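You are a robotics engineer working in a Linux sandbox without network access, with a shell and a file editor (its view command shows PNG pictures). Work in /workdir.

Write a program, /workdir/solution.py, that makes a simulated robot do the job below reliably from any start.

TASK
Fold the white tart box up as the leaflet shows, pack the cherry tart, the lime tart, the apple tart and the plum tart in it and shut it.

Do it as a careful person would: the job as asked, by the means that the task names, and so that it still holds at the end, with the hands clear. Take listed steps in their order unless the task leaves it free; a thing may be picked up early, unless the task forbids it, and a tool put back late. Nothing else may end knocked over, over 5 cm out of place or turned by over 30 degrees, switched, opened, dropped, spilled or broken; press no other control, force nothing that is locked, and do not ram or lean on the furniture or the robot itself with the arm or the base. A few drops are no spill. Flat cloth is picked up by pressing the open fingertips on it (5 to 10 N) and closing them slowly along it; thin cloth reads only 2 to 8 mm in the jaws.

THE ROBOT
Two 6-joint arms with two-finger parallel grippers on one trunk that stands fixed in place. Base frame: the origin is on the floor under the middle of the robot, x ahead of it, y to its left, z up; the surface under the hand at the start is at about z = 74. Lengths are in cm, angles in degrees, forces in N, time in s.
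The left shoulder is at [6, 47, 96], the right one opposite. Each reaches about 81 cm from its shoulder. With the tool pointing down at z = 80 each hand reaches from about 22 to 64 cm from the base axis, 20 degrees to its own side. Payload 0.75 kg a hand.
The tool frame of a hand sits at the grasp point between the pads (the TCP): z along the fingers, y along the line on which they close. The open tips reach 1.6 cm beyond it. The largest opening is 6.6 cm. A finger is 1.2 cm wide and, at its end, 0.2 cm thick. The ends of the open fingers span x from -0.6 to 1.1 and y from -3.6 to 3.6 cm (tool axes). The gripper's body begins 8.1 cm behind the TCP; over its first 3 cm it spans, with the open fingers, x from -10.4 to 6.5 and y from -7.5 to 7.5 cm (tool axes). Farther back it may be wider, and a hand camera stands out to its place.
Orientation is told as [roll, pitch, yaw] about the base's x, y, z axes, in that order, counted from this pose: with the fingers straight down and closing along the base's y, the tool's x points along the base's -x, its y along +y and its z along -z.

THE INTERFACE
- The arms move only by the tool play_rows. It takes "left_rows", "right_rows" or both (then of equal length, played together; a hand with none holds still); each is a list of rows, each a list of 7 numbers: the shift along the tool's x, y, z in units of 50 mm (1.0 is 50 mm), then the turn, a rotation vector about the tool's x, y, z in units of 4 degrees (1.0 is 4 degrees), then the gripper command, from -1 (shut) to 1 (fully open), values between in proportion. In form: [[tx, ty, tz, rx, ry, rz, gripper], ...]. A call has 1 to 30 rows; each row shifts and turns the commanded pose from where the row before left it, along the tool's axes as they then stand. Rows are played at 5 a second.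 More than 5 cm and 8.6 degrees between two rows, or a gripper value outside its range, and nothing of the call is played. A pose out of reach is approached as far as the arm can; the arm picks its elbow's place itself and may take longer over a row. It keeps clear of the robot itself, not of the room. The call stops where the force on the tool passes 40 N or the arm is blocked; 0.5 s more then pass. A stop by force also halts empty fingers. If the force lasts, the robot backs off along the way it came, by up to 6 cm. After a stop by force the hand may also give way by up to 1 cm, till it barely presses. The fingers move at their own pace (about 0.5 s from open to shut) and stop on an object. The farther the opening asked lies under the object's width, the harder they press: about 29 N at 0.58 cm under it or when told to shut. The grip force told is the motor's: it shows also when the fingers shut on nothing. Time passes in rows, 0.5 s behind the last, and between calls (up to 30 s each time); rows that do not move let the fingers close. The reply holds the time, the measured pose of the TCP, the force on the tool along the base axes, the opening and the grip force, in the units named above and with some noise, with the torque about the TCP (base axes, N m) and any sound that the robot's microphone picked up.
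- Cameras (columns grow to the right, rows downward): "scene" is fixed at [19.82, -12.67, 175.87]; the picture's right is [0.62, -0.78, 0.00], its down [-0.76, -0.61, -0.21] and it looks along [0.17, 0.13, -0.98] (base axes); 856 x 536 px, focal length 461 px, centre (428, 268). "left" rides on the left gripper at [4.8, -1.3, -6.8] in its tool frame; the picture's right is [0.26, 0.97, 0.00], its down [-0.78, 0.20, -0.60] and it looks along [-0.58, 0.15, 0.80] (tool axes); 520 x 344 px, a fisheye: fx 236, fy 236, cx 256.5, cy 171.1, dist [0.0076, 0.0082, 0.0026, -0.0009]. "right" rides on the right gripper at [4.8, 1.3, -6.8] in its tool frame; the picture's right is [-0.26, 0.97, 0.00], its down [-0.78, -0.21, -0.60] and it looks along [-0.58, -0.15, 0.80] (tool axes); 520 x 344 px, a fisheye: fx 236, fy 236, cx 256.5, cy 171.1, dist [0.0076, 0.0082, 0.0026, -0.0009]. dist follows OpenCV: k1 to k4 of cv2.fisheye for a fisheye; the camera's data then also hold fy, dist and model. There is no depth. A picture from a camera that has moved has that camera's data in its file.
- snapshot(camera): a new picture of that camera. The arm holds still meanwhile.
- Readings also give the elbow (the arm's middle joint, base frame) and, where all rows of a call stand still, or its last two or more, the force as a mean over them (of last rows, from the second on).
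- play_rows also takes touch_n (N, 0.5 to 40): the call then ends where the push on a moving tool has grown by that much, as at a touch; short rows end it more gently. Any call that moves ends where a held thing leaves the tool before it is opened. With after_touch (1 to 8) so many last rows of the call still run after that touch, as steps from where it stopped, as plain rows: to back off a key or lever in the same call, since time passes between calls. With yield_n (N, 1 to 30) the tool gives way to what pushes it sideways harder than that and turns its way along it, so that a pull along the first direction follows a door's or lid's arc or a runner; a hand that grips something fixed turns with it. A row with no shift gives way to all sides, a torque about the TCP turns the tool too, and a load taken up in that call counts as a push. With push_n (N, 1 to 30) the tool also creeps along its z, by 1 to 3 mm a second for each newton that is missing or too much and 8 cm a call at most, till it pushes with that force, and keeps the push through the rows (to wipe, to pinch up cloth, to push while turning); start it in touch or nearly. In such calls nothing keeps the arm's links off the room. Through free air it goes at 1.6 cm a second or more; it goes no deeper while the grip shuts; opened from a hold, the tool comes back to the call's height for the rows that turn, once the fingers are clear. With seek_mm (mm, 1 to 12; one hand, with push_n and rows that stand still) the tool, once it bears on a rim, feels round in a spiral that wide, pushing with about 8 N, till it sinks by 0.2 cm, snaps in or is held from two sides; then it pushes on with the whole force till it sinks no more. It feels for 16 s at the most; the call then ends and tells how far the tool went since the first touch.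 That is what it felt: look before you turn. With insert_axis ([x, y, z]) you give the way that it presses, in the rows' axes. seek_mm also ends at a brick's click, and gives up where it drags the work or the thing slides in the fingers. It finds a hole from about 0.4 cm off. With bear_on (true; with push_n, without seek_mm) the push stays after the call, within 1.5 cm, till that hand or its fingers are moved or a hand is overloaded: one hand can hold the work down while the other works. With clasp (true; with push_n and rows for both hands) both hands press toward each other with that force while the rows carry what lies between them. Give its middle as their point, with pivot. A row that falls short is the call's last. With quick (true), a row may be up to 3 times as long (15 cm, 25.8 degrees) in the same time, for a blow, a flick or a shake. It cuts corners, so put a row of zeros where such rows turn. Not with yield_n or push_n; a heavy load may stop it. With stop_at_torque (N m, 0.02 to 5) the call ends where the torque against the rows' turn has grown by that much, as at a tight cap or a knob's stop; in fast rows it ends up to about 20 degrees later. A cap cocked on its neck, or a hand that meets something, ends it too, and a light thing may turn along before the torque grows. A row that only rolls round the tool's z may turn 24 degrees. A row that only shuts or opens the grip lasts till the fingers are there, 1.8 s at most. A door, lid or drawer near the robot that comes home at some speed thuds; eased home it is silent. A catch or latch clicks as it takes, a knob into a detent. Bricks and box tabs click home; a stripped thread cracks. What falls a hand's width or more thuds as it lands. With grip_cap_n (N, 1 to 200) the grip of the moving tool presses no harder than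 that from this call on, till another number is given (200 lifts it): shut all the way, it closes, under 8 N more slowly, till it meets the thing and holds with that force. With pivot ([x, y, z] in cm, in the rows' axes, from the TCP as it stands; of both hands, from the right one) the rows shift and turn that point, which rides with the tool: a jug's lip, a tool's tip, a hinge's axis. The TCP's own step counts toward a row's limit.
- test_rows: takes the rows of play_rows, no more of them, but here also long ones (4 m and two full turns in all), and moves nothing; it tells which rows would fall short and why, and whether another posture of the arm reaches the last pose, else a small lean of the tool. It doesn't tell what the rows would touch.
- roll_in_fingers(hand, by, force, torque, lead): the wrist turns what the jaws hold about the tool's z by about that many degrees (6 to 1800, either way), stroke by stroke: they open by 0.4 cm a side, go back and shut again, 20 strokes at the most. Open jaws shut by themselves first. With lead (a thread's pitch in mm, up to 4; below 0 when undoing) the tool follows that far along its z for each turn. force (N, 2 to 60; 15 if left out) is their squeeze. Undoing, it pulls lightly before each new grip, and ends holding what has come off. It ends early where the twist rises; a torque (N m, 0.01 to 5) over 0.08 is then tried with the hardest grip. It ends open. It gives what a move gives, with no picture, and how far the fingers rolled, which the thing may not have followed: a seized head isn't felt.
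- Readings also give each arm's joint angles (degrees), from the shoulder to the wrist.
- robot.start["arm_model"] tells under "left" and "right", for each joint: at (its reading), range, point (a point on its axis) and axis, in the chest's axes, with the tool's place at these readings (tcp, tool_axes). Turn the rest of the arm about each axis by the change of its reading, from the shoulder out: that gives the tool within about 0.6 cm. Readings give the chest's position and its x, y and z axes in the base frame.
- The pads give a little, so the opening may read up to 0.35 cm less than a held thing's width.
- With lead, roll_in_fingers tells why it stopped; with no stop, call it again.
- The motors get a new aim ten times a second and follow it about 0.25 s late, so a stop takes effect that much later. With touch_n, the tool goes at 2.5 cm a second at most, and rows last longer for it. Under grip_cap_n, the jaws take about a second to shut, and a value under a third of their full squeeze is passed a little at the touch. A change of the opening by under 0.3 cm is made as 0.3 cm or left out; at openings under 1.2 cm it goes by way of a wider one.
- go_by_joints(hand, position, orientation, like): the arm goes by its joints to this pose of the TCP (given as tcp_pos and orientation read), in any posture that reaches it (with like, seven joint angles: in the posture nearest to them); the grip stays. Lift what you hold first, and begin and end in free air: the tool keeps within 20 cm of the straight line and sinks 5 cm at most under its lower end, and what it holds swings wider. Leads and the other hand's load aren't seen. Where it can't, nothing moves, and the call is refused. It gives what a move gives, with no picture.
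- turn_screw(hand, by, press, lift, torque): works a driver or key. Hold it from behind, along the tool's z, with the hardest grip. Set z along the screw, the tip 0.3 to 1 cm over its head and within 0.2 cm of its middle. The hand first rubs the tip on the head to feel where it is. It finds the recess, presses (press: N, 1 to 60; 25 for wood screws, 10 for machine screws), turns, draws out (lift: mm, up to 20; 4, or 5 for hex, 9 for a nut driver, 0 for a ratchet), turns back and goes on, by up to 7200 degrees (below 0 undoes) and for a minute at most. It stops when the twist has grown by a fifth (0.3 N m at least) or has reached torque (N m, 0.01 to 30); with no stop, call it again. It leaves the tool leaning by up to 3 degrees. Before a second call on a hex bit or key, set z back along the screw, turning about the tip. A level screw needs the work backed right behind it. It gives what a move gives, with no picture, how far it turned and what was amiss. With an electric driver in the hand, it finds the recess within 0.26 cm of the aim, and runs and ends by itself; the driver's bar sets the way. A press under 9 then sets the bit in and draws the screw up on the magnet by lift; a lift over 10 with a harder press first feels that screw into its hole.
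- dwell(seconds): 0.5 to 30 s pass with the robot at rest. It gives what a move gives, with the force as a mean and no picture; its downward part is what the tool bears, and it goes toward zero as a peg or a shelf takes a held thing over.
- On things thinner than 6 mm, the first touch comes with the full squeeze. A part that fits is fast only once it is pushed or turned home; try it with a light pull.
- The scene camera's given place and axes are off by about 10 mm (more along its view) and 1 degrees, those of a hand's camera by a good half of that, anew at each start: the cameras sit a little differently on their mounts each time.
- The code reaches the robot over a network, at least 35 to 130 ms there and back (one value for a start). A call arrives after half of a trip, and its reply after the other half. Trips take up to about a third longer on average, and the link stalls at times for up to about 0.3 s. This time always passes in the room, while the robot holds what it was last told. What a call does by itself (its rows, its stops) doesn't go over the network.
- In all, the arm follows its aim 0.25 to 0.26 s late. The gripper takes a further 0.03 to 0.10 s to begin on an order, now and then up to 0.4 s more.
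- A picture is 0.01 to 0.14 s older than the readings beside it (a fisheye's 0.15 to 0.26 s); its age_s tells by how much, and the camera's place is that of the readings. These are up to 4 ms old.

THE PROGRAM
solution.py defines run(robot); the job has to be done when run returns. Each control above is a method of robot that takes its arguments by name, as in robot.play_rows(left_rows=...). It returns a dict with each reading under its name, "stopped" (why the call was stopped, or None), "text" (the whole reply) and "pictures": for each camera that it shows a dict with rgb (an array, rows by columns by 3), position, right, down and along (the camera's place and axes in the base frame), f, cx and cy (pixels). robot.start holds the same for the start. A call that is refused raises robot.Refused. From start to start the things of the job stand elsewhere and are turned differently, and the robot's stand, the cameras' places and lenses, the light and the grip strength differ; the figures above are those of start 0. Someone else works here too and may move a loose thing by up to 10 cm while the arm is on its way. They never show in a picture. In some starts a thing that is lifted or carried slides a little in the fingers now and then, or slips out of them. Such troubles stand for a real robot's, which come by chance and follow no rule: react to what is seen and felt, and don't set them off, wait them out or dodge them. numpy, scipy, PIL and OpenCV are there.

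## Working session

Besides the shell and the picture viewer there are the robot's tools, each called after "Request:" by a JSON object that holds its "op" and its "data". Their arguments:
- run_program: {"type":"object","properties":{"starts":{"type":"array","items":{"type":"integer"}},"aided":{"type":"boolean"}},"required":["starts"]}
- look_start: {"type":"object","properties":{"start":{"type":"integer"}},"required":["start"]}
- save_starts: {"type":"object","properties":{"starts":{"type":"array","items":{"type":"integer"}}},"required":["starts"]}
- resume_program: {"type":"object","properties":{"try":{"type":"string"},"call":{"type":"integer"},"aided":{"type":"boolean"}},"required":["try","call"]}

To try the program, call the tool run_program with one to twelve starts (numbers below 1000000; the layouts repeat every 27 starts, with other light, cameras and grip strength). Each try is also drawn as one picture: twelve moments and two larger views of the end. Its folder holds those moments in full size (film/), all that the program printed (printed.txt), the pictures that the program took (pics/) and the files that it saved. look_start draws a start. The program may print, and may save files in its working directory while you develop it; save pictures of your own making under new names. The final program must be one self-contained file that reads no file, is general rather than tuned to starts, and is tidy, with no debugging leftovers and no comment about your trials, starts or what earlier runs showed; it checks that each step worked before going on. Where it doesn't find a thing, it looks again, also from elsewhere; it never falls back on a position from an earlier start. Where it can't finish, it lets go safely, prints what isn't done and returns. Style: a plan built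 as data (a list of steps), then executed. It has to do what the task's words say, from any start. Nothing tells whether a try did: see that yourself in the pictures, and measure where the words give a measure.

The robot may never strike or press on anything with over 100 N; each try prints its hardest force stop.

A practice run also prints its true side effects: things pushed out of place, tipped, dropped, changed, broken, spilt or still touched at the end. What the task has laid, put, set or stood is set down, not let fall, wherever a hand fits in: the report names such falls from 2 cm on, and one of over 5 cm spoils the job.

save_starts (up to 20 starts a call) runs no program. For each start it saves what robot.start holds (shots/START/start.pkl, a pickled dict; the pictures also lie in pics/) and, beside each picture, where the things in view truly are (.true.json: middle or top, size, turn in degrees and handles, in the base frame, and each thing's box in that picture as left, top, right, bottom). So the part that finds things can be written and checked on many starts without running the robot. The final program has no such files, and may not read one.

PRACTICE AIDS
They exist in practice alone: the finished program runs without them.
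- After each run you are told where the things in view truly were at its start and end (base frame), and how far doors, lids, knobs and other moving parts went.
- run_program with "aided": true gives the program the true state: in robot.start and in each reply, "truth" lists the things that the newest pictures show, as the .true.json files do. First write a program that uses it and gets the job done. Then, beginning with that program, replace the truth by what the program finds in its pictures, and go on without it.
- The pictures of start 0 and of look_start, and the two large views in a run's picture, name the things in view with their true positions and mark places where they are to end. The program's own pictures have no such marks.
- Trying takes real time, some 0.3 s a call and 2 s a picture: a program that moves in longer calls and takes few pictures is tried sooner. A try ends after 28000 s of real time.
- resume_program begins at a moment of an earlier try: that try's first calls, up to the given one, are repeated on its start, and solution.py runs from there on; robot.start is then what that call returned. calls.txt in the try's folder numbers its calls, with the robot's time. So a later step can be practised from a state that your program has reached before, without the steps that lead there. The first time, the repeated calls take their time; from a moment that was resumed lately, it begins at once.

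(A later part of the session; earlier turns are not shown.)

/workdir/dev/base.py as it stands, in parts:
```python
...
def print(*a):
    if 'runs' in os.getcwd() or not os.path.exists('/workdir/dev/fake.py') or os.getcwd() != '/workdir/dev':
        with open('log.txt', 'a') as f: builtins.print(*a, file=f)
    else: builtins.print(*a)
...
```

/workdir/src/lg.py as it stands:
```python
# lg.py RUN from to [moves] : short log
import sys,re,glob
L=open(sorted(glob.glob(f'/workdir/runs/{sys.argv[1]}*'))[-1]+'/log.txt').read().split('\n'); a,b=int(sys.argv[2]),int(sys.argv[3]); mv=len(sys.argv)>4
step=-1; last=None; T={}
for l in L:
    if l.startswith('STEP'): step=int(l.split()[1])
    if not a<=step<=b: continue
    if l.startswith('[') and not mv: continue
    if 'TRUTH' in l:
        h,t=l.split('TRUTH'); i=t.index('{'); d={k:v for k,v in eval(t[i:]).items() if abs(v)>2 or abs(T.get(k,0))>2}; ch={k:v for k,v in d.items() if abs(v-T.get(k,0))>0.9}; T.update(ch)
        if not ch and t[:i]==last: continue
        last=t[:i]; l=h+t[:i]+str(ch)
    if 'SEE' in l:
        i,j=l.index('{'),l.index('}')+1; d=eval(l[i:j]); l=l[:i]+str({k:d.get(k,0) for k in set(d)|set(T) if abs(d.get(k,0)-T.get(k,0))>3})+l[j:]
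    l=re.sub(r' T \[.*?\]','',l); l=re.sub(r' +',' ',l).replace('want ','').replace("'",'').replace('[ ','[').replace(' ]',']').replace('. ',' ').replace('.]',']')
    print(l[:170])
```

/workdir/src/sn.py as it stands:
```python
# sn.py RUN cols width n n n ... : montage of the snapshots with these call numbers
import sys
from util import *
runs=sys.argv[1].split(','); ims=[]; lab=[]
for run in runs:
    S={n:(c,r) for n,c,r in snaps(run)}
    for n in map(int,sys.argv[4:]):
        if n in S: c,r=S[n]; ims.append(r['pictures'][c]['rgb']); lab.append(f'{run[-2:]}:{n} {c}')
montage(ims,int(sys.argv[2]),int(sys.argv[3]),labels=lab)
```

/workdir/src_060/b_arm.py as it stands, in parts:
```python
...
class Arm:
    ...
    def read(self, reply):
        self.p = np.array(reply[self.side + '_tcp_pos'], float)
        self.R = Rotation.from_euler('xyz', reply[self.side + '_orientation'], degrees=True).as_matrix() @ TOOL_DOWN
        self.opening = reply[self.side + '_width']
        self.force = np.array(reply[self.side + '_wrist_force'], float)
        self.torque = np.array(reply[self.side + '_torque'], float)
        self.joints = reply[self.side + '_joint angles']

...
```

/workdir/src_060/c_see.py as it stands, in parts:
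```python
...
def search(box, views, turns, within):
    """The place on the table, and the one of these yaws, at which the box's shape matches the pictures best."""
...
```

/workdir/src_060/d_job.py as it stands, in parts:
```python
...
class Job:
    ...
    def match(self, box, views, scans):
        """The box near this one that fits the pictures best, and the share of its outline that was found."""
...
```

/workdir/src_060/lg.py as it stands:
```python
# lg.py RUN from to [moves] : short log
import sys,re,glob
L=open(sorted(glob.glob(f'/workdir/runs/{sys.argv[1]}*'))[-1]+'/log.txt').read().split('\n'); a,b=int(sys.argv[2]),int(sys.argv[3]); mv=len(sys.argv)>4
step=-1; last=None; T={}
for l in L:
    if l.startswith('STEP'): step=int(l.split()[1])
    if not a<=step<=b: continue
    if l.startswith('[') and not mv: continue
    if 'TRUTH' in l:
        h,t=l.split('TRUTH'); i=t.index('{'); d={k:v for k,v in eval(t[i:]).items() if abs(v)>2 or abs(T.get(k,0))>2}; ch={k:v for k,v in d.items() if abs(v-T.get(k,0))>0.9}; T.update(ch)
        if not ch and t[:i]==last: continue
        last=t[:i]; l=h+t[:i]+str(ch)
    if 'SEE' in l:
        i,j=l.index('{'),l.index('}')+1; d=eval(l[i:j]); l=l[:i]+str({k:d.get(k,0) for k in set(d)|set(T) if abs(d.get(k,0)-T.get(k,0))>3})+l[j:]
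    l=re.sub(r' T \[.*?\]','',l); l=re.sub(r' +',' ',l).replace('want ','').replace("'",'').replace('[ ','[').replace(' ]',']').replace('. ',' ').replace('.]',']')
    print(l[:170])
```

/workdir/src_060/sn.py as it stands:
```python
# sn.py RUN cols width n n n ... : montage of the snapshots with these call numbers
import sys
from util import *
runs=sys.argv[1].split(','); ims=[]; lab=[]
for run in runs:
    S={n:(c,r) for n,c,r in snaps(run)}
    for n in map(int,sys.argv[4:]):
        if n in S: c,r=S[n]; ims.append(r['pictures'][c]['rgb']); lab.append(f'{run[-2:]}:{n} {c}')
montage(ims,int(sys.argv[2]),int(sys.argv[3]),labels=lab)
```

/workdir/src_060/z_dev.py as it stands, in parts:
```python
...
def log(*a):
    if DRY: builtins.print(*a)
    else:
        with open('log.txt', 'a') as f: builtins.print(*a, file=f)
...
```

```bash
cd /workdir/src; cat c_see.py; python3 lg.py 060_start5 5 6 | cut -c1-200 | sed -n 14,30p
```

```text
from b_arm import *  # dev


# ---------------------------------------------------------------- seeing the box

CUT_WORTH = 25    # so many pixels of white are worth one pixel's length of a cut edge
SHOW = 0  # dev


class Stand:
    """The stand of the scene camera, which sits a little off its given place."""

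    def __init__(self):
        self.errors = np.zeros(6)
        self.spread = np.diag(np.r_[[1.3] * 3, [1.2] * 3] ** 2)

    @staticmethod
    def camera_pose(camera, p, R, errors):
        return camera[0] + errors[:3], expm(np.radians(errors[3:])) @ camera[1]


class View(Camera):
    """A picture sorted into white card and brown wood, seen from where its carrier really holds the camera.

    `own` is what is left for this picture alone: a shift, a turn and the pixels by which white spills over.
    """

    OWN_DOUBT = np.r_[[0.06] * 3, [0.002] * 3, 0.5]

    def __init__(self, picture, carrier):
        super().__init__(picture)
        self.smooth = rgb = cv2.GaussianBlur(self.rgb.astype(np.float32), (0, 0), 0.7)
        red, self.blue = rgb[..., 0], np.ascontiguousarray(rgb[..., 2])
        ratio = (self.blue + 2) / (red + 2)
        plain = np.abs(rgb[..., 1] - (red + self.blue) / 2) < 0.12 * red + 6
        self.card = np.clip((ratio - 0.55) / 0.15, 0, 1) * np.clip((self.blue - 45) / 25, 0, 1) * plain
        self.wood = np.clip((0.6 - ratio) / 0.12, 0, 1) * np.clip((red - 35) / 25, 0, 1)
        filled = cv2.morphologyEx(self.blue, cv2.MORPH_CLOSE, np.ones((9, 9)))
        on_card = cv2.morphologyEx(self.card, cv2.MORPH_CLOSE, np.ones((9, 9)))
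        self.cut = cv2.GaussianBlur(np.clip(((filled - self.blue) / (filled + 10) - 0.1) / 0.3, 0, 1) * on_card, (0, 0), 1.5)
        self.carrier = carrier
        self.read = (self.at, self.R), getattr(carrier, 'p', None), getattr(carrier, 'R', None)
        self.place(carrier.errors, np.zeros(7))
        nudged = [carrier.camera_pose(*self.read, carrier.errors + 0.01 * e) for e in np.eye(len(carrier.errors))]
        self.by_errors = np.array([np.r_[at - self.at, logm(R @ self.R.T)] for at, R in nudged]).T / 0.01

    def place(self, errors, own):
        at, R = self.carrier.camera_pose(*self.read, errors)
        self.own, self.at, self.R = own, at + own[:3], expm(own[3:6]) @ R

    def outline(self, box):
        """Points of the box at which white should end in this picture, their pixels, normals and panels."""
        frames = box.frames
        points, outward, owner = [], [], []
        for index, (name, slab) in enumerate(SLABS.items()):
            R, t = frames[name]
            face = CARD if (self.at - t) @ R[:, 2] > CARD / 2 else 0.0
            points.append((slab.points + face * Z) @ R.T + t)
            outward.append(np.c_[slab.outward @ R.T, np.cross(slab.outward, Z) @ R.T])
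            owner += [index] * len(slab.points)
        points, outward, owner = np.vstack(points), np.vstack(outward), np.array(owner)
        pixels = self.project(points)
        tangent = self.project(points + 0.05 * outward[:, 3:]) - pixels
        normals = tangent[:, ::-1] * [1, -1] / (np.linalg.norm(tangent, axis=1, keepdims=True) + 1e-9)
        away = self.project(points + 0.05 * outward[:, :3]) - pixels
        normals *= np.sign((normals * away).sum(axis=1, keepdims=True))
        keep = ((pixels > 4) & (pixels < np.array(self.blue.shape[::-1]) - 5)).all(axis=1)
        points, pixels, normals, owner = points[keep], pixels[keep], normals[keep], owner[keep]
        probes = self.rays(np.vstack([pixels + k * normals for k in (-0.05, -2, 0.5, 2)]))
        depth, white = (a.reshape(4, -1) for a in box.trace(self.at, probes))
        seen = np.abs(depth[0] - np.linalg.norm(points - self.at, axis=1)) < 0.5
        keep = seen & white[1] & ~white[2] & ~white[3]
        return points[keep], pixels[keep], normals[keep], owner[keep]

    def along_cuts(self, box, names):
        """The length, in pixels, over which dark lines on white lie where these panels show their cut edges."""
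        points, along = [], []
        for name in names:
            (R, t), slab = box.frames[name], SLABS[name]
            places = (slab.points[slab.cut] + CARD / 2 * Z) @ R.T + t
            outward = slab.outward[slab.cut] @ R.T
            shown = ((self.at - places) * outward).sum(axis=1) > 0
            points.append(places[shown])
            along.append(np.cross(outward[shown], R[:, 2]))
        points, along = np.vstack(points), np.vstack(along)
        if not len(points):
            return 0.0
        pixels, reach = self.project(points), np.linalg.norm(points - self.at, axis=1)
        seen = box.trace(self.at, (points - self.at) / reach[:, None])[0] > reach - 0.3
        return (sample(self.cut, [pixels])[0] * seen) @ np.linalg.norm(self.project(points + 0.5 * along) - pixels, axis=1)

    def find_edges(self, pixels, normals, reach):
        """How many pixels out along each normal white gives way to brown, and how clearly."""
        steps = np.arange(-reach - 3, reach + 8)
        lines = pixels[:, None] + steps[:, None] * normals[:, None]
        blue, card, wood = (sample(image, lines) for image in (self.blue, self.card, self.wood))
        n = 2 * reach + 1
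        drop = blue[:, :-2] - blue[:, 2:]
        brown = np.max([wood[:, k:k + n] for k in range(4, 10)], axis=0)
        clear = np.clip(drop[:, 2:2 + n] / (blue[:, 1:1 + n] + 20), 0, 1) * card[:, 1:1 + n] * brown
        peak = (drop[:, 2:2 + n] >= drop[:, 1:1 + n]) & (drop[:, 2:2 + n] >= drop[:, 3:3 + n])
        best = (clear * peak * np.exp(-(steps[3:3 + n] / reach) ** 2)).argmax(axis=1)
        rows = np.arange(len(best))
        a, b, c = (drop[rows, best + k] for k in (1, 2, 3))
        offset = best - reach + np.clip((a - c) / (2 * (a - 2 * b + c) - 1e-6), -0.5, 0.5)
        return offset, (clear * peak)[rows, best] > 0.15


def fit(box, views, doubt, reaches=(30, 20, 14, 9, 6, 4, 3, 3), learn=False):
    """The box that lays its outline best on the pictures, and the share of that outline that was found.

    doubt: how far 'place' (cm), 'yaw' and each named crease (degrees) may be from what `box` says.
    With learn, a good fit also teaches the arms and the stand their errors.
    """
    names = [name for name in CREASES if doubt.get(name)]
    moved = np.array([[name in carried_by(panel) for name in names] for panel in PANELS], float)
    carriers = list(dict.fromkeys(view.carrier for view in views))
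    means = ([np.r_[box.x, box.y, box.yaw, [box.fold[name] for name in names]]]
             + [carrier.errors for carrier in carriers] + [np.zeros(7) for _ in views])
    spreads = ([np.diag(np.r_[doubt['place'], doubt['place'], doubt['yaw'], [doubt[name] for name in names]] ** 2.0)]
               + [carrier.spread for carrier in carriers] + [np.diag(View.OWN_DOUBT ** 2) for _ in views])
    ends = np.cumsum([len(mean) for mean in means])
    part = {key: slice(end - len(mean), end) for key, mean, end in zip(['box'] + carriers + views, means, ends)}
    start, firmness = np.concatenate(means), np.linalg.inv(block_diag(*spreads))
    state = start
    for reach in reaches:
        H, g = firmness.copy(), firmness @ (start - state)
        frames, found, expected = box.frames, 0, 0
        for view in views:
            view.place(state[part[view.carrier]], state[part[view]])
            points, pixels, normals, owner = view.outline(box)
            if len(points) < 5:
                continue
            offset, clear = view.find_edges(pixels, normals, reach if view.fisheye else max(reach // 2, 3))
            offset -= view.own[6]
            slope = np.stack([((view.project(points + 0.01 * e) - pixels) * normals).sum(axis=1) / 0.01
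                              for e in (X, Y, Z)], axis=1)
            J = np.zeros((len(points), len(state)))
            J[:, :2] = slope[:, :2]
            J[:, 2] = np.radians(np.cross(points - box.point(0, 0), slope)[:, 2])
            for j, name in enumerate(names):
                (R, t), (_, crease, way, _) = frames[name], PANELS[name]
                lever = points - (R @ [*crease, CARD / 2] + t)
                J[:, 3 + j] = np.radians(np.cross(lever @ R, slope @ R) @ np.cross([*way, 0], Z)) * moved[owner, j]
            by_camera = np.c_[-slope, -np.cross(points - view.at, slope)]
            J[:, part[view]] = np.c_[by_camera, np.ones(len(points))]
            J[:, part[view.carrier]] = by_camera @ view.by_errors
            scale = reach / 4 if view.fisheye else max(reach / 8, 0.6)
            weight = clear / (1 + (offset / scale) ** 2) / (2 * scale) ** 2
            H += J.T @ (J * weight[:, None])
            g += J.T @ (offset * weight)
            bare = (sample(view.card + view.wood, [pixels - 3 * normals, pixels + 3 * normals]) > 0.5).all(axis=0)
            found += (bare & clear & (np.abs(offset) < 2)).sum()
            expected += bare.sum()
        state = state + np.linalg.solve(H, g)
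        box = Box(*state[:3], box.fold | dict(zip(names, state[3:])))
    share, spread = found / max(expected, 40), np.linalg.inv(H)
    for view in views:
        view.place(state[part[view.carrier]], state[part[view]])
    if learn and share > 0.6:
        for carrier in carriers:
            carrier.errors, carrier.spread = state[part[carrier]], spread[part[carrier], part[carrier]]
    return box, share


def search(box, views, turns, within):
    """The place on the table, and the one of these yaws, at which the box's shape matches the pictures best."""
    cell, half = 0.5, 36
    ticks = np.arange(-half, half + cell, cell)
    wide = np.arange(-half - within, half + within + cell, cell)

    def ground(steps):
        x, y = np.meshgrid(box.x + steps, box.y + steps, indexing='ij')
        return np.stack([x, y, np.full_like(x, TABLE)], axis=-1)

    seen = {view: sample(view.card - view.wood, view.project(ground(wide))) for view in views}
    best = (-np.inf, box)
    for yaw in turns:
        turned, score = Box(box.x, box.y, yaw, box.fold), 0
        for view in views:
            white = turned.trace(view.at, (ground(ticks) - view.at).reshape(-1, 3))[1]
            shape = white.reshape(len(ticks), -1).astype(np.float32)
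            ring = cv2.dilate(shape, np.ones((9, 9))) - shape
            score += cv2.matchTemplate(seen[view], shape - ring, cv2.TM_CCORR)
        i, j = np.unravel_index(score.argmax(), score.shape)
        if score[i, j] > best[0]:
            best = score[i, j], Box(box.x - within + i * cell, box.y - within + j * cell, yaw, box.fold)
    return best[1]


def sweep(name, *span):
    """Folds of one crease to try."""
    return [{name: angle} for angle in range(*span)]


def scan(box, views, folds, edge):
    """The box with the one of these folds that matches the pictures best. edge: where the table begins."""
    moving = [panel for panel in PANELS if set(folds[0]) & set(carried_by(panel))]
    trials = [box.but(fold) for fold in folds]
    scores = np.zeros(len(trials))
    corners = np.vstack([SLABS[panel].points[::4] @ R.T + t for trial in trials[::3] + trials[-1:]
                         for panel, (R, t) in trial.frames.items() if panel in moving])
    for view in views:
        pixels = view.project(corners)
        low = np.maximum(pixels.min(axis=0) - 6, 0)
        high = np.minimum(pixels.max(axis=0) + 6, np.array(view.blue.shape[::-1]) - 1)
        if (high - low).min() < 4:
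            continue
        pitch = max(np.sqrt(np.prod(high - low) / 5000), 1)
        pixels = np.stack(np.meshgrid(*(np.arange(a, b, pitch) for a, b in zip(low, high))), axis=-1)
        ahead = view.on_level(pixels, TABLE)[..., 0]
        evidence = (sample(view.card, pixels) * ((ahead > edge + 1) & (ahead < 62)) - sample(view.wood, pixels)).ravel()
        rays = view.rays(pixels).reshape(-1, 3)
        rest_depth, rest_white = box.trace(view.at, rays, [panel for panel in PANELS if panel not in moving])
        for k, trial in enumerate(trials):
            depth, white = trial.trace(view.at, rays, moving)
            scores[k] += evidence[np.where(depth < rest_depth, white, rest_white)].sum() * pitch ** 2
            scores[k] += CUT_WORTH * view.along_cuts(trial, moving)
    if SHOW: print(np.round(scores - scores.min()).astype(int))  # dev
    return trials[scores.argmax()]
 stroke -1 0 44 -2.8 1.4
 [209] right ([39.7, 2.8, 74.2], 5.0, 0) {side+: 8.2}
 [212] left ([39.5, 2.8, 74.2], 5.0, 0) {}
 SEE [39.43 3.17 5.68] {} 0.76
 stroke -1 0 44 -1.3 1.8
 [218] right ([39.1, 2.5, 74.2], 7.0, 0) {side+: 13.0}
 [221] left ([25.1, 1.1, 87.7], 6.0, 26) {side+: 12.0}
 !! [heard: thud]
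 [223] left ([22.5, 2.4, 8.6], 177.0, 168) {}
 [224] right ([22.8, 2.4, 9.0], 177.0, 173) {}
 SEE [39.13 1.88 2.27] {side+: 105.0} 0.01
 [225] scene ([22.7, 2.4, 8.3], 177.0, 167) {}
 SEE [26.99 -9.33 -21.33] {side+: 99.4} 0.03
 RETRY the box is not to be seen as it should be
 SEE [39.46 3.55 1.08] {side+: 7.9} 0.02
 SEE [26.84 12.18 -21.21] {side+: 7.9} 0.03
 RETRY the box is not to be seen as it should be
```

```bash
cd /workdir/src; python3 lg.py 060_start5 5 6 1 | cut -c1-170 | sed -n '/\[21[5-9]\]/,/\[224\]/p' | head -14; python3 sn.py 060_start5 3 520 218 221 223
```

```text
[216] t=298 l [8.06 6.3 0.28] off [-0.12 0.43 -0.12] r [0.8 0.6 -0.4] F [-5 6 19] w 6.6 gf 0.8
[217] t=302 l [7.27 6.3 0.3] off [-0 0.3 -0.35] r [-0.9 1.6 1.7] F [5 -3 16] w 4.57 gf 0.0
 [218] right ([39.1, 2.5, 74.2], 7.0, 0) {side+: 13.0}
[219] t=304 l [7.27 6.3 8] off [0.16 0.07 0.04] r [0 -0.2 -0.3] F [-6 7 0] w 6.6 gf 0.0
[220] t=306 l [-3.55 5.85 12.1] off [-0.17 -0.01 -0.16] r [0.4 0.3 -0] F [4 -8 -2] w 6.6 gf 0.0
 [221] left ([25.1, 1.1, 87.7], 6.0, 26) {side+: 12.0}
 !! [heard: thud]
[222] t=307 l [2.45 5.85 12.1] off [0.19 0.1 0.15] r [-0.1 0.1 -0.1] F [-5 6 -0] w 6.6 gf 0.0
 [223] left ([22.5, 2.4, 8.6], 177.0, 168) {}
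 [224] right ([22.8, 2.4, 9.0], 177.0, 173) {}
(1560, 344)
```

View /tmp/m.png

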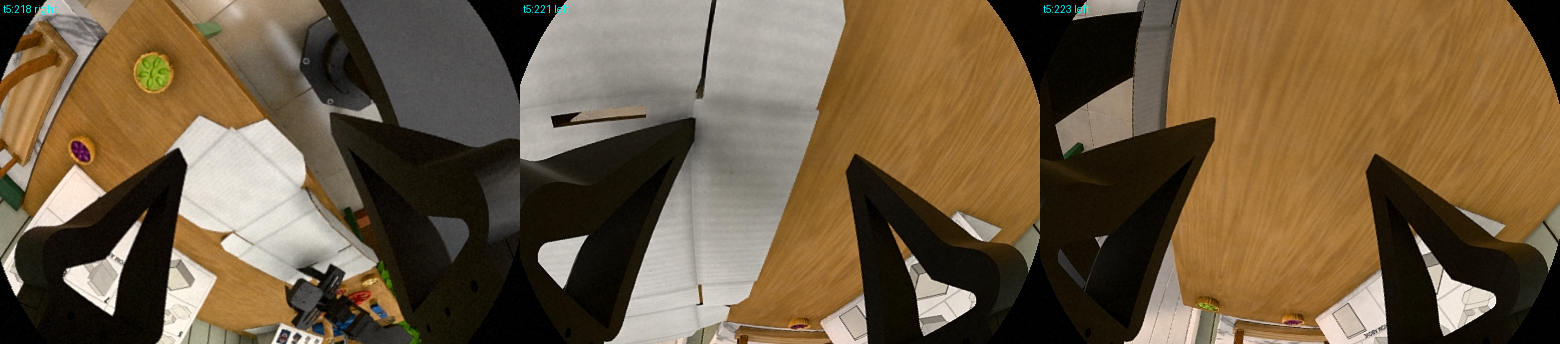

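```bash
cd /workdir/src; python3 t38.py 061 '.*' | python3 -c "
import sys,re
for l in sys.stdin:
    if l.startswith('061'): s=l.split()[0][9:]; continue
    g=re.findall(r'\(\[(.*?)\] \[(.*?)\] (\S+) (\S+)\)',l); w=l.split()
    if len(g)==3 and float(g[1][3])>4: print(s,w[0][1:],w[1],'edge',w[2],'w',g[1][2],'gf',g[1][3],'off',g[1][0],'->',g[2][2],g[2][3],'off',g[2][0],'r',g[2][1],w[-1])
"
```

```text
1 side- 1|0|32 edge 0.54 w 5.93 gf 11.0 off 0.23 0.15 0.09 -> 5.41 5.2 off 0.03 0.06 -0. r 0.3 -1.2 -0.7 12.9)
1 inner 1|0|40 edge 0.31 w 6.03 gf 8.5 off -0.03 0.05 0.13 -> 5.38 7.0 off 0.09 0.39 0.02 r -1.1 0.7 1.7 13.1)
1 side+ 1|9|44 edge -0.69 w 6.14 gf 9.7 off -0.41 -0.01 0.15 -> 4.73 0.1 off -0.73 0.1 -0.1 r 1.1 10.9 -1.3 86.5)
1 side+ 1|9|44 edge -0.34 w 6.11 gf 8.5 off 0.09 0.4 0.16 -> 4.84 0.1 off -0.06 0.42 -0.08 r 0.7 11.1 0. 68.3)
1 side+ 1|9|44 edge -0.14 w 6.14 gf 8.2 off 0.13 0.49 0.16 -> 4.86 0.0 off -0.04 0.51 -0.07 r 0.8 11.1 -0.2 66.5)
1 side+ 1|9|44 edge -0.35 w 6.16 gf 8.0 off 0.09 0.3 0.17 -> 4.68 0.0 off -0.14 0.34 -0.13 r 0.7 11. -0.6 None)
2 side- 1|0|32 edge -0.31 w 6.14 gf 7.8 off -0.04 0.28 0.06 -> 5.21 0.0 off 0.23 0.33 -0.19 r 0.5 -1.1 -0.9 5.3)
2 side- 1|0|32 edge -0.42 w 6.24 gf 6.4 off -0.06 0.23 0.02 -> 5.84 5.5 off -0.02 0.26 -0.02 r 0.8 -1. -0.4 18.6)
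2 inner 1|0|44 edge 0.32 w 5.84 gf 7.2 off 0.02 0.02 0.01 -> 5.48 5.3 off 0.05 0.17 -0.01 r -1.3 0.7 1.3 14.3)
2 side+ 1|9|44 edge -0.58 w 6.14 gf 7.0 off -0.54 -0.15 0.05 -> 4.79 0.0 off -0.89 -0.21 -0.19 r -0.4 12.3 0. 80.4)
2 side+ 1|9|44 edge -0.44 w 6.2 gf 8.4 off 0.04 0.32 0.03 -> 5.02 0.1 off -0.27 0.25 -0.09 r -0. 12.5 0.6 74.9)
2 side+ 1|9|44 edge -0.36 w 6.17 gf 6.3 off -0.3 -0.19 0.03 -> 4.82 0.0 off -0.68 -0.19 -0.16 r -0.1 12.4 -0.1 63.8)
2 side+ 1|9|44 edge -0.49 w 6.11 gf 5.0 off -0.52 -0.47 0.04 -> 4.75 0.0 off -0.91 -0.51 -0.17 r -0.3 12.4 -0.1 None)
3 side- 1|0|44 edge 0.22 w 6.06 gf 9.5 off 0.07 0.06 -0.01 -> 4.83 0.0 off 0.28 0.01 -0.28 r 0.2 -1.8 -1.3 3.2)
3 side- 1|0|44 edge 0.05 w 6.11 gf 9.6 off -0. 0.15 0.01 -> 5.42 7.9 off -0.15 0.02 -0.04 r 0.9 -1.3 -1.6 24.5)
3 inner -1|0|40 edge 0.2 w 5.95 gf 9.6 off -0.01 0.04 0. -> 5.34 7.9 off 0.06 0.32 -0.05 r -0.4 0.6 1.4 14.6)
3 side+ -1|18|44 edge -0.24 w 6.27 gf 9.3 off 0.08 0.59 -0. -> 4.96 0.0 off -0.16 0.46 -0.25 r -0.3 1.2 1.1 0)
3 side+ -1|18|44 edge -0.23 w 6.34 gf 8.7 off 0.1 0.57 -0.01 -> 4.72 0.0 off -0.26 0.43 -0.32 r -0.2 1.7 1. 0)
3 side+ -1|9|44 edge -0.31 w 6.13 gf 9.5 off 0.06 0.1 0.02 -> 4.94 0.0 off -0.22 0.12 -0.22 r -1.2 1.4 1.5 2.2)
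3 side+ -1|9|44 edge -0.25 w 6.06 gf 9.4 off 0.17 0.4 0.02 -> 4.72 0.0 off 0.08 0.65 -0.38 r -0.2 1.1 1.4 17.4)
3 flap 1|0|44 edge 0.61 w 5.82 gf 9.4 off 0.03 0.01 0.07 -> 4.93 8.7 off 0.08 -0.24 0.02 r 0.6 0.6 -1.3 28.0)
3 wing+ 1|0|44 edge -0.55 w 6.14 gf 9.9 off 0.09 -0.02 0.13 -> 4.45 0.0 off -0.36 -0.04 -0.25 r 1.2 1.6 -1. 0)
3 wing+ 1|0|44 edge -0.68 w 6.14 gf 9.7 off 0.09 -0.03 0.09 -> 4.35 0.0 off -0.39 -0.06 -0.26 r 0.9 1.5 -1.3 1.0)
3 wing+ 1|0|44 edge -0.69 w 6.18 gf 9.4 off 0.06 0.02 0.1 -> 4.74 6.5 off 0. -0.19 -0.08 r 0.9 1.1 -1.2 28.2)
3 wing- -1|0|44 edge -0.64 w 6.18 gf 9.5 off -0.02 -0.18 0.05 -> 5.09 6.5 off -0.06 -0.06 0.03 r -0.4 -0.4 1.3 30.1)
4 side- 1|0|44 edge 0.45 w 5.84 gf 5.0 off 0.05 0.42 0.05 -> 4.65 0.1 off 0.25 0.43 -0.3 r 0.1 -1.6 -1.2 0)
5 side- 1|0|32 edge -0.54 w 6.17 gf 7.7 off -0.13 0.21 -0.01 -> 5.71 8.0 off -0.16 0.15 -0.07 r 0.9 -0.3 -1.2 15.2)
5 inner 1|0|40 edge 0.21 w 6.02 gf 7.7 off 0.03 -0.06 -0.03 -> 5.41 6.1 off 0.12 0.22 -0.06 r -1.2 0.5 1.4 12.1)
5 side+ -1|18|44 edge -0.36 w 6.32 gf 8.0 off -0.81 -0.44 -0.04 -> 4.95 0.1 off -0.99 -0.62 -0.22 r -0.9 1.8 0.2 0.9)
5 side+ -1|9|44 edge -0.37 w 6.21 gf 9.7 off -0.15 -0.01 -0.03 -> 4.96 0.1 off -0.31 -0.14 -0.25 r -1.2 1.4 1. 0)
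5 side+ -1|9|44 edge -0.35 w 6.15 gf 9.2 off -0.05 0.21 -0.03 -> 4.66 0.0 off -0.27 0.05 -0.35 r -0.8 1.6 1.3 0)
5 side+ -1|0|44 edge -0.36 w 6.22 gf 7.8 off 0.08 0.02 0. -> 4.86 0.1 off -0.15 -0.06 -0.26 r -1.1 1.8 1.5 0)
5 side+ -1|9|44 edge -0.25 w 6.17 gf 8.1 off -0.07 -0.04 0. -> 4.91 0.1 off -0.22 -0.16 -0.25 r -1.2 1.5 1.2 1.1)
5 side+ -1|9|44 edge -0.42 w 6.05 gf 9.4 off 0.17 0.18 -0.01 -> 4.76 0.0 off 0.04 0.05 -0.31 r -0.8 1.4 1.2 0)
5 side+ -1|9|44 edge -0.33 w 6.24 gf 8.0 off 0.06 -0.05 -0.03 -> 4.95 0.0 off -0.11 -0.18 -0.23 r -1.2 1.6 1. 0)
5 side+ -1|0|44 edge -0.46 w 6.14 gf 9.4 off 0.13 -0.1 -0. -> 4.83 0.0 off -0.17 -0.14 -0.29 r -1.4 1.7 1.4 2.3)
5 side+ -1|9|44 edge -0.42 w 6.15 gf 9.0 off 0.14 0.07 -0.01 -> 4.95 0.1 off 0.01 -0.07 -0.24 r -1.2 1.4 1.4 3.2)
5 side+ -1|9|44 edge -0.26 w 6.12 gf 9.0 off 0.15 0.15 -0.02 -> 4.74 0.0 off -0. -0. -0.3 r -1.4 1.6 1.3 3.9)
5 side+ -1|9|44 edge -0.07 w 6.12 gf 12.1 off 0.19 0.35 -0.01 -> 5.15 6.2 off 0.7 0.22 -0.12 r -1.4 0.7 1.7 23.0)
5 flap -1|0|44 edge 0.82 w 5.53 gf 6.7 off -0.13 0.25 0.07 -> 4.37 0.0 off -0.1 0.24 -0.22 r 1.8 0.3 -1.1 0.9)
5 flap -1|0|44 edge 0.79 w 5.56 gf 9.5 off -0.16 0.24 0.07 -> 4.69 8.2 off -0.09 -0.16 -0.09 r 0.5 0.3 -1.2 24.3)
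5 wing+ 1|0|44 edge -0.66 w 6.19 gf 8.0 off 0.08 -0.14 0.08 -> 4.45 0.0 off -0.34 -0.02 -0.2 r 1.3 1.1 -0.9 1.1)
5 wing+ 1|0|44 edge -0.67 w 6.21 gf 7.5 off 0.06 -0.14 0.07 -> 4.66 0.0 off -0.34 -0.05 -0.15 r 1. 0.7 -0.8 9.2)
5 wing- -1|0|44 edge 0.77 w 5.53 gf 6.2 off 0.21 -0.27 0.08 -> 4.39 0.0 off 0.2 -0.32 -0.29 r -0.5 -1.7 1.1 0)
5 wing- -1|0|44 edge 0.56 w 5.71 gf 8.8 off 0.15 -0.2 0.06 -> 4.52 0.0 off 0.18 -0.27 -0.23 r -0.4 -1.8 0.9 0)
5 wing- -1|0|44 edge 0.78 w 5.54 gf 8.7 off 0.22 -0.15 0.08 -> 4.61 0.1 off 0.13 -0.22 -0.23 r -0.6 -1.6 1.2 0)
5 wing- -1|0|44 edge 0.28 w 6.04 gf 10.4 off -0.08 -0.16 0.07 -> 4.35 0.0 off 0.16 -0.24 -0.31 r -0.6 -1.8 0.8 1.6)
5 wing- -1|0|44 edge 0.26 w 6.04 gf 8.9 off -0.02 -0.13 0.08 -> 5.03 7.0 off -0.13 -0.15 -0.03 r -0.8 -1.3 1.1 29.1)
8 side- 1|0|44 edge 0.38 w 5.94 gf 6.7 off 0.08 -0.04 0. -> 4.75 0.0 off 0.29 -0.11 -0.24 r -0.2 -2.6 -1. 0)
8 side- 1|0|44 edge 0.34 w 6.02 gf 6.2 off 0.09 0.2 0.01 -> 4.78 0.0 off 0.33 0.04 -0.21 r 0.2 -2. -1. 0)
8 side- 1|0|44 edge 0.07 w 6.21 gf 5.6 off 0.09 0.09 0.03 -> 4.97 0.1 off 0.35 -0.01 -0.17 r -0. -2.2 -0.9 0)
8 side- 1|0|44 edge -0.16 w 6.18 gf 5.4 off -0.03 0.22 0.01 -> 4.89 0.1 off 0.24 0.09 -0.18 r 0.2 -1.8 -1. 0)
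8 side- 1|0|44 edge -0.17 w 6.32 gf 7.1 off 0.03 0.24 0.02 -> 5.02 0.1 off 0.36 0.12 -0.13 r 0.4 -1.9 -0.9 0)
8 side- 1|0|44 edge 0.06 w 6.16 gf 4.5 off 0.23 0.2 0.02 -> 4.7 0.1 off 0.56 0.08 -0.23 r 0.4 -1.6 -0.7 0)
8 side- 1|0|40 edge 0.01 w 6.21 gf 5.7 off 0.15 0.2 0.03 -> 4.78 0.1 off 0.5 0.1 -0.23 r 0. -1.7 -0.8 0)
8 side- 1|0|40 edge -0.53 w 6.24 gf 7.0 off -0.09 0.18 0.02 -> 4.91 0.1 off 0.27 0.04 -0.2 r 0.3 -1.5 -1. 0)
8 side- 1|0|44 edge -0.79 w 6.48 gf 7.1 off 0.07 0.41 0.04 -> 4.7 0.1 off 0.53 0.3 -0.25 r 0.3 -1.8 -1. 2.5)
8 side- 1|0|44 edge -0.93 w 6.45 gf 4.5 off 0.04 0.36 0.03 -> 5.75 4.6 off 0.13 0.24 0.14 r 0.7 -1.2 -0.7 24.6)
8 inner 1|0|44 edge -0.71 w 6.21 gf 6.6 off -0.59 0.05 0.01 -> 5.72 5.4 off -0.49 0.04 0.14 r -1. 1.6 1. 18.1)
8 flap 1|0|44 edge 0.65 w 5.83 gf 5.3 off -0.27 0.06 -0.05 -> 4.08 0.0 off -0.32 0.34 -0.48 r 1.7 0.4 -1.1 0)
8 flap 1|0|44 edge 0.79 w 5.59 gf 7.9 off -0.25 0.16 -0.09 -> 4.4 0.0 off -0.29 0.2 -0.34 r 1.5 0.9 -1.3 7.1)
8 flap 1|0|44 edge 0.88 w 5.51 gf 5.3 off -0.24 0.19 -0.08 -> 4.81 3.1 off -0.27 -0.01 -0.15 r 0.8 1.3 -1.5 28.5)
8 wing+ 1|0|44 edge -0.57 w 6.16 gf 6.3 off 0.16 -0.08 -0.04 -> 4.4 0.0 off -0.31 0.13 -0.41 r 1. 1.7 -1.2 -2.4)
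8 wing+ 1|0|44 edge -0.5 w 6.21 gf 6.0 off 0.11 -0.04 -0.03 -> 4.51 0.0 off -0.39 0.15 -0.36 r 0.7 1.7 -1. -2.1)
8 wing+ 1|0|44 edge -0.63 w 6.18 gf 5.2 off 0.12 0.05 -0.06 -> 4.43 0.0 off -0.5 0.17 -0.41 r 0.7 1.9 -1. -2.4)
8 wing+ 1|0|44 edge -0.77 w 6.21 gf 6.0 off 0.12 0. -0.05 -> 4.62 0.1 off -0.33 0.2 -0.35 r 0.9 1.8 -1.2 -1.5)
8 wing+ 1|0|44 edge -0.41 w 6.1 gf 6.6 off 0.15 -0.09 -0.06 -> 4.7 0.1 off -0.27 0.07 -0.33 r 0.6 1.6 -1.1 -1.7)
8 wing+ 1|0|44 edge -0.31 w 6.05 gf 6.6 off 0.18 -0.07 -0.06 -> 4.29 0.0 off -0.27 0.13 -0.44 r 0.5 2. -1.4 -1.2)
8 wing+ 1|0|44 edge -0.34 w 6.05 gf 6.7 off 0.13 -0.09 -0.05 -> 4.35 0.1 off -0.35 0.09 -0.43 r 0.5 2.1 -1.5 -1.6)
8 wing+ 1|0|44 edge -0.39 w 5.99 gf 6.8 off 0.21 0.03 -0.06 -> 4.62 0.1 off -0.2 0.17 -0.32 r 0.7 1.7 -1.3 -2.2)
8 wing+ 1|0|44 edge -0.44 w 5.94 gf 6.9 off 0.2 0.12 -0.04 -> 4.59 0.1 off -0.21 0.3 -0.35 r 0.6 1.6 -1.2 -1.5)
8 wing+ 1|0|44 edge -0.3 w 5.94 gf 7.2 off 0.24 -0.04 -0.05 -> 4.59 0.1 off -0.1 0.16 -0.35 r 0.6 1.7 -1.6 -2.1)
8 wing+ 1|0|44 edge -0.36 w 6.08 gf 6.8 off 0.19 0.07 -0.06 -> 4.29 0.0 off -0.3 0.25 -0.46 r 0.3 1.8 -0.7 -1.0)
8 wing+ 1|0|44 edge -0.32 w 5.99 gf 6.5 off 0.25 -0.06 -0.09 -> 4.43 0.0 off -0.15 0.14 -0.41 r 0.4 2. -1.5 -0.9)
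8 wing+ 1|0|44 edge -0.41 w 6.13 gf 4.3 off 0.1 0.24 -0.05 -> 4.46 0.1 off -0.33 0.42 -0.39 r 0.4 1.9 -1.3 -1.4)
8 wing+ 1|0|44 edge -0.33 w 5.89 gf 7.0 off 0.26 0.28 -0.06 -> 4.51 0.0 off -0.23 0.38 -0.38 r 0.4 1.9 -1.2 -1.4)
12 side- -1|0|40 edge 0.69 w 5.49 gf 5.0 off 0.23 0.36 0.05 -> 4.72 0.1 off 0.3 0.45 -0.28 r 1.2 -1.8 -1.5 0)
12 side- -1|0|40 edge 0.46 w 5.71 gf 9.4 off 0.18 0.36 0.05 -> 5.39 4.3 off 0.09 0.41 -0.11 r 1.4 -1.1 -1.6 18.9)
12 inner 1|0|44 edge 0.6 w 5.74 gf 8.7 off 0.11 -0.18 -0.02 -> 5.25 6.3 off 0.18 0.15 -0.07 r -0.5 1. 1. 14.7)
12 side+ 1|9|44 edge -0.22 w 6.12 gf 7.9 off 0.16 0.44 -0.02 -> 4.69 0.1 off -0.2 0.37 -0.25 r 0.6 11.1 0.5 95.3)
12 side+ 1|0|44 edge -0.55 w 6.19 gf 8.1 off 0.09 0.19 0.03 -> 5.6 3.6 off 0.13 0.24 0.07 r -0.9 16.1 1.1 2.0)
14 side- 1|0|32 edge -0.54 w 6.15 gf 6.5 off -0.07 0.22 -0.08 -> 5.81 6.3 off -0.02 0.3 -0.18 r 1.6 -0.4 -0.9 15.1)
14 inner 1|0|44 edge -0.7 w 6.22 gf 6.8 off -0.29 -0.17 -0.13 -> 5.76 5.1 off -0.22 -0.14 -0.04 r -1.4 1.1 0.9 16.0)
14 side+ 1|9|44 edge -2.18 w 5.93 gf 6.5 off -1.21 -0.98 -0.12 -> 4.71 0.0 off -1.41 -0.97 -0.37 r -0.2 13. -0.8 104.9)
14 side+ 1|9|44 edge -0.5 w 6.15 gf 5.4 off -0.46 -0.1 -0.14 -> 5.03 0.0 off -0.71 -0.21 -0.28 r -0. 12.3 0.1 91.8)
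14 side+ 1|9|44 edge -0.57 w 6.21 gf 5.4 off -0.17 0.24 -0.1 -> 4.74 0.0 off -0.58 0.17 -0.35 r 0.2 13. 0.3 None)
17 side- 1|0|32 edge -0.14 w 6.12 gf 9.4 off -0.01 0.3 -0.05 -> 5.76 7.5 off -0.02 0.29 -0.09 r 1.2 -0.6 -0.8 15.4)
17 inner 1|0|44 edge 0.25 w 5.92 gf 8.8 off -0.03 -0.06 -0.11 -> 5.32 7.9 off 0.07 0.19 -0.05 r -1. 0.7 1.2 16.7)
17 side+ -1|0|44 edge -0.47 w 6.24 gf 9.0 off 0.07 0.34 -0.04 -> 4.9 0.0 off -0.19 0.23 -0.27 r -0.9 1.7 2.1 2.8)
17 side+ -1|9|44 edge -0.28 w 6.32 gf 8.5 off 0.03 0.36 -0.07 -> 4.96 6.3 off 0.33 0.47 -0.22 r -0.6 0.6 1.7 24.4)
17 flap 1|0|44 edge 1.1 w 5.46 gf 4.8 off 0.09 0.04 0.11 -> 4.22 0.0 off 0.09 0.07 -0.18 r 1.5 0.2 -1.6 1.6)
17 flap 1|0|44 edge 0.99 w 5.52 gf 7.3 off -0.13 0.12 0.09 -> 4.8 8.5 off -0.07 -0.15 0.06 r 0.6 0.5 -1.8 28.1)
17 wing+ 1|0|44 edge -0.32 w 6.12 gf 9.3 off 0.13 -0.01 0.14 -> 4.38 0.0 off -0.17 0.09 -0.21 r 1.1 1.2 -1.8 0)
17 wing+ 1|0|44 edge -0.39 w 6.08 gf 9.0 off 0.1 -0.08 0.15 -> 4.32 0.1 off -0.21 0.03 -0.23 r 1.1 1.3 -1.8 0)
17 wing+ 1|0|44 edge -0.36 w 6.16 gf 9.2 off 0.11 -0.15 0.13 -> 4.28 0.0 off -0.24 -0.05 -0.25 r 1.2 1.3 -1.9 0)
17 wing+ 1|0|44 edge -0.6 w 6.24 gf 8.7 off 0.07 0.06 0.16 -> 4.5 0.1 off -0.23 0.13 -0.17 r 1.2 1.2 -1.7 0)
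17 wing+ 1|0|44 edge -0.55 w 6.22 gf 8.8 off 0.11 -0.05 0.12 -> 4.52 0.0 off -0.21 0.03 -0.13 r 1.2 1.6 -1.9 0)
17 wing+ 1|0|44 edge -0.54 w 6.08 gf 9.8 off 0.11 -0.03 0.12 -> 4.44 0.1 off -0.22 0.05 -0.19 r 1.2 1.6 -1.6 0)
17 wing+ 1|0|44 edge -0.53 w 6.02 gf 8.5 off 0.12 0.03 0.15 -> 4.28 0.1 off -0.21 0.11 -0.25 r 1.5 1.3 -1.8 0)
17 wing+ 1|0|44 edge -0.56 w 6.12 gf 8.7 off 0.12 0.09 0.14 -> 4.24 0.1 off -0.3 0.12 -0.22 r 1.3 1.5 -1.7 0)
17 wing+ 1|0|44 edge -0.62 w 6.08 gf 8.7 off 0.1 0.03 0.15 -> 4.44 0.0 off -0.3 0.09 -0.19 r 1.6 1.7 -1.8 0)
17 wing+ 1|0|44 edge -0.47 w 6.22 gf 9.4 off 0.12 -0.14 0.14 -> 4.48 0.0 off -0.19 -0.02 -0.16 r 1.5 1.7 -1.7 0)
17 wing+ 1|0|44 edge -0.51 w 6.04 gf 8.4 off 0.15 -0.18 0.14 -> 4.6 0.1 off -0.04 -0.06 -0.13 r 1.3 1.6 -1.9 0)
17 wing+ 1|0|44 edge -0.67 w 6.22 gf 7.9 off 0.08 -0. 0.14 -> 4.36 0.1 off -0.29 0.03 -0.2 r 1.2 1.8 -2. 0)
17 wing+ 1|0|44 edge -0.46 w 6.2 gf 8.9 off 0.07 -0.06 0.15 -> 4.52 0.0 off -0.28 0.02 -0.14 r 1.4 2. -1.9 0)
17 wing+ 1|0|44 edge -0.63 w 6.16 gf 9.2 off 0.09 -0.03 0.13 -> 4.42 0.1 off -0.31 0. -0.19 r 1.3 2. -1.7 0)
```

```bash
cd /workdir/src; cat > t39.py <<'E'
import sys,re,glob,numpy as np
arr=lambda s:np.array([float(x) for x in s.split()])
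OUT={'side+':(1,0),'side-':(-1,0),'wing+':(1,0),'wing-':(-1,0),'flap':(0,-1),'inner':(0,1)}
rows=[]
for run in [r for a in sys.argv[1:] for r in sorted(glob.glob('/workdir/runs/%s_start*'%a))]:
    L=open(run+'/log.txt').read().split('\n'); last={}; flip=-1 if run.endswith('start15') else 1
    for i,l in enumerate(L):
        m=re.match(r"STEP \d+ .*crease_panel \['([^']*)'",l)
        if m: name=m[1]
        if 'SEE' in l: last=eval(l[l.index('{'):l.index('}')+1])
        if l.startswith('   stroke') and last.get(name,0)<3:
            mv=[];peak=None
            for k in L[i+1:i+30]:
                if 'SEE' in k: peak=eval(k[k.index('{'):k.index('}')+1]).get(name,0); break
                m=re.search(r"off \[(.*?)\] r \[(.*?)\] F \[(.*?)\] T \[(.*?)\] w (\S+) gf (\S+)",k)
                if m: mv.append(m)
            o=np.r_[OUT[name],0]; F=arr(mv[0][3]); T=arr(mv[0][4])*flip; ax=np.cross(o,[0,0,1])
            rows.append((name,run.split('start')[1],l.split()[4],'T %.2f'%(T@ax),'Fz',F[2],'Fout',F@o,'lever %.1f'%(100*(T@ax)/F[2]),'r %.1f'%(arr(mv[0][2])@ax*flip),'w',mv[0][5],'->',round(peak or 0)))
for r in sorted(rows,key=lambda r:(r[0],float(r[3][2:]))): print(*r)
E
python3 t39.py 060
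```

```text
flap 16 -2.3 T -0.75 Fz 23.0 Fout 0.0 lever -3.3 r 0.2 w 6.57 -> 23
flap 21 -2.3 T -0.74 Fz 25.0 Fout 2.0 lever -3.0 r 0.4 w 6.58 -> 29
flap 24 -2.3 T -0.71 Fz 21.0 Fout 0.0 lever -3.4 r 0.2 w 6.56 -> 26
flap 7 -2.3 T -0.71 Fz 25.0 Fout 1.0 lever -2.8 r 0.3 w 6.6 -> 26
flap 15 -2.3 T -0.67 Fz 21.0 Fout 0.0 lever -3.2 r 0.4 w 6.56 -> 26
flap 0 -2.3 T -0.62 Fz 18.0 Fout 0.0 lever -3.4 r 0.2 w 6.59 -> 22
inner 15 -2.3 T -0.71 Fz 23.0 Fout 1.0 lever -3.1 r 0.3 w 6.53 -> 14
inner 21 -2.3 T -0.67 Fz 24.0 Fout 2.0 lever -2.8 r 0.3 w 6.57 -> 18
inner 0 -2.3 T -0.66 Fz 21.0 Fout 1.0 lever -3.1 r 0.3 w 6.55 -> 14
inner 24 -2.3 T -0.66 Fz 24.0 Fout 1.0 lever -2.8 r 0.3 w 6.56 -> 20
inner 7 -2.3 T -0.65 Fz 21.0 Fout 2.0 lever -3.1 r 0.3 w 6.57 -> 12
inner 11 -2.3 T -0.60 Fz 20.0 Fout 1.0 lever -3.0 r 0.4 w 6.59 -> 14
inner 5 -2.3 T -0.49 Fz 19.0 Fout 0.0 lever -2.6 r 0.4 w 6.58 -> 16
inner 16 -2.3 T -0.29 Fz 22.0 Fout 0.0 lever -1.3 r 0.2 w 6.59 -> 18
side+ 7 -1.8 T -0.74 Fz 19.0 Fout 3.0 lever -3.9 r -0.4 w 6.6 -> 6
side+ 5 -1.8 T -0.73 Fz 18.0 Fout 1.0 lever -4.1 r -0.2 w 6.6 -> 3
side+ 0 -1.8 T -0.49 Fz 18.0 Fout -5.0 lever -2.7 r -0.4 w 6.55 -> 4
side+ 24 -2.3 T -0.14 Fz 20.0 Fout 0.0 lever -0.7 r -0.3 w 6.55 -> 9
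side+ 11 -2.3 T -0.05 Fz 20.0 Fout -5.0 lever -0.2 r -0.1 w 6.52 -> 7
side+ 21 -2.3 T 0.01 Fz 18.0 Fout -7.0 lever 0.1 r -0.1 w 6.53 -> 18
side+ 16 -2.3 T 0.36 Fz 20.0 Fout -10.0 lever 1.8 r -0.2 w 6.52 -> 15
side+ 0 -2.3 T 0.46 Fz 20.0 Fout -3.0 lever 2.3 r -0.4 w 6.47 -> 0
side+ 15 -2.3 T 0.47 Fz 22.0 Fout -11.0 lever 2.1 r -0.5 w 6.46 -> 12
side+ 5 -2.3 T 0.47 Fz 18.0 Fout -9.0 lever 2.6 r -0.4 w 6.54 -> 0
side+ 7 -2.3 T 0.50 Fz 19.0 Fout -8.0 lever 2.6 r -0.3 w 6.51 -> 0
side+ 5 -2.8 T 0.58 Fz 21.0 Fout -7.0 lever 2.8 r -0.3 w 6.44 -> 8
side- 15 -2.3 T -0.82 Fz 24.0 Fout 1.0 lever -3.4 r -0.0 w 6.59 -> 13
side- 0 -2.3 T -0.77 Fz 21.0 Fout 1.0 lever -3.7 r 0.3 w 6.59 -> 18
side- 5 -1.8 T -0.74 Fz 18.0 Fout 0.0 lever -4.1 r 0.3 w 6.56 -> 12
side- 7 -2.3 T -0.74 Fz 23.0 Fout -1.0 lever -3.2 r 0.2 w 6.54 -> 13
side- 24 -2.3 T -0.68 Fz 20.0 Fout 0.0 lever -3.4 r 0.2 w 6.6 -> 19
side- 11 -2.3 T -0.65 Fz 20.0 Fout -1.0 lever -3.2 r 0.1 w 6.59 -> 13
side- 16 -2.3 T -0.64 Fz 20.0 Fout -1.0 lever -3.2 r 0.1 w 6.6 -> 12
side- 21 -2.3 T -0.60 Fz 22.0 Fout 0.0 lever -2.7 r 0.1 w 6.58 -> 12
side- 5 -2.3 T -0.53 Fz 18.0 Fout -1.0 lever -2.9 r 0.4 w 6.6 -> 0
wing+ 21 -1.8 T -0.71 Fz 22.0 Fout -4.0 lever -3.2 r -0.3 w 6.6 -> 32
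wing+ 7 -1.8 T -0.10 Fz 22.0 Fout -9.0 lever -0.5 r -0.6 w 6.6 -> 2
wing+ 24 -2.3 T 0.07 Fz 18.0 Fout 2.0 lever 0.4 r 0.0 w 6.58 -> 6
wing+ 15 -1.8 T 0.19 Fz 22.0 Fout -7.0 lever 0.9 r -0.6 w 6.56 -> 30
wing+ 16 -2.3 T 0.38 Fz 18.0 Fout -3.0 lever 2.1 r -0.1 w 6.52 -> 9
wing+ 0 -2.3 T 0.41 Fz 17.0 Fout -5.0 lever 2.4 r -0.6 w 6.51 -> 6
wing+ 21 -2.3 T 0.47 Fz 26.0 Fout -5.0 lever 1.8 r -0.2 w 6.43 -> 2
wing+ 7 -2.8 T 0.50 Fz 24.0 Fout -4.0 lever 2.1 r -0.1 w 6.39 -> 12
wing+ 15 -2.3 T 0.54 Fz 22.0 Fout -9.0 lever 2.5 r -0.6 w 6.46 -> 2
wing+ 7 -2.3 T 0.68 Fz 25.0 Fout -12.0 lever 2.7 r -0.1 w 6.39 -> 0
wing- 21 -2.3 T -0.85 Fz 26.0 Fout 1.0 lever -3.3 r 0.4 w 6.55 -> 0
wing- 21 -1.8 T -0.78 Fz 26.0 Fout 0.0 lever -3.0 r 0.4 w 6.57 -> 15
wing- 7 -2.3 T -0.76 Fz 25.0 Fout 0.0 lever -3.0 r 0.1 w 6.57 -> 26
wing- 16 -2.3 T -0.71 Fz 22.0 Fout 0.0 lever -3.2 r 0.4 w 6.54 -> 27
wing- 15 -2.3 T -0.68 Fz 20.0 Fout 1.0 lever -3.4 r 0.4 w 6.59 -> 0
wing- 15 -1.8 T -0.64 Fz 20.0 Fout 2.0 lever -3.2 r 0.3 w 6.59 -> 3
wing- 15 -2.8 T -0.61 Fz 19.0 Fout 0.0 lever -3.2 r 0.4 w 6.56 -> 28
wing- 0 -2.3 T -0.57 Fz 21.0 Fout -1.0 lever -2.7 r 0.5 w 6.59 -> 25
wing- 24 -2.3 T -0.54 Fz 18.0 Fout 1.0 lever -3.0 r 0.3 w 6.58 -> 22
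```

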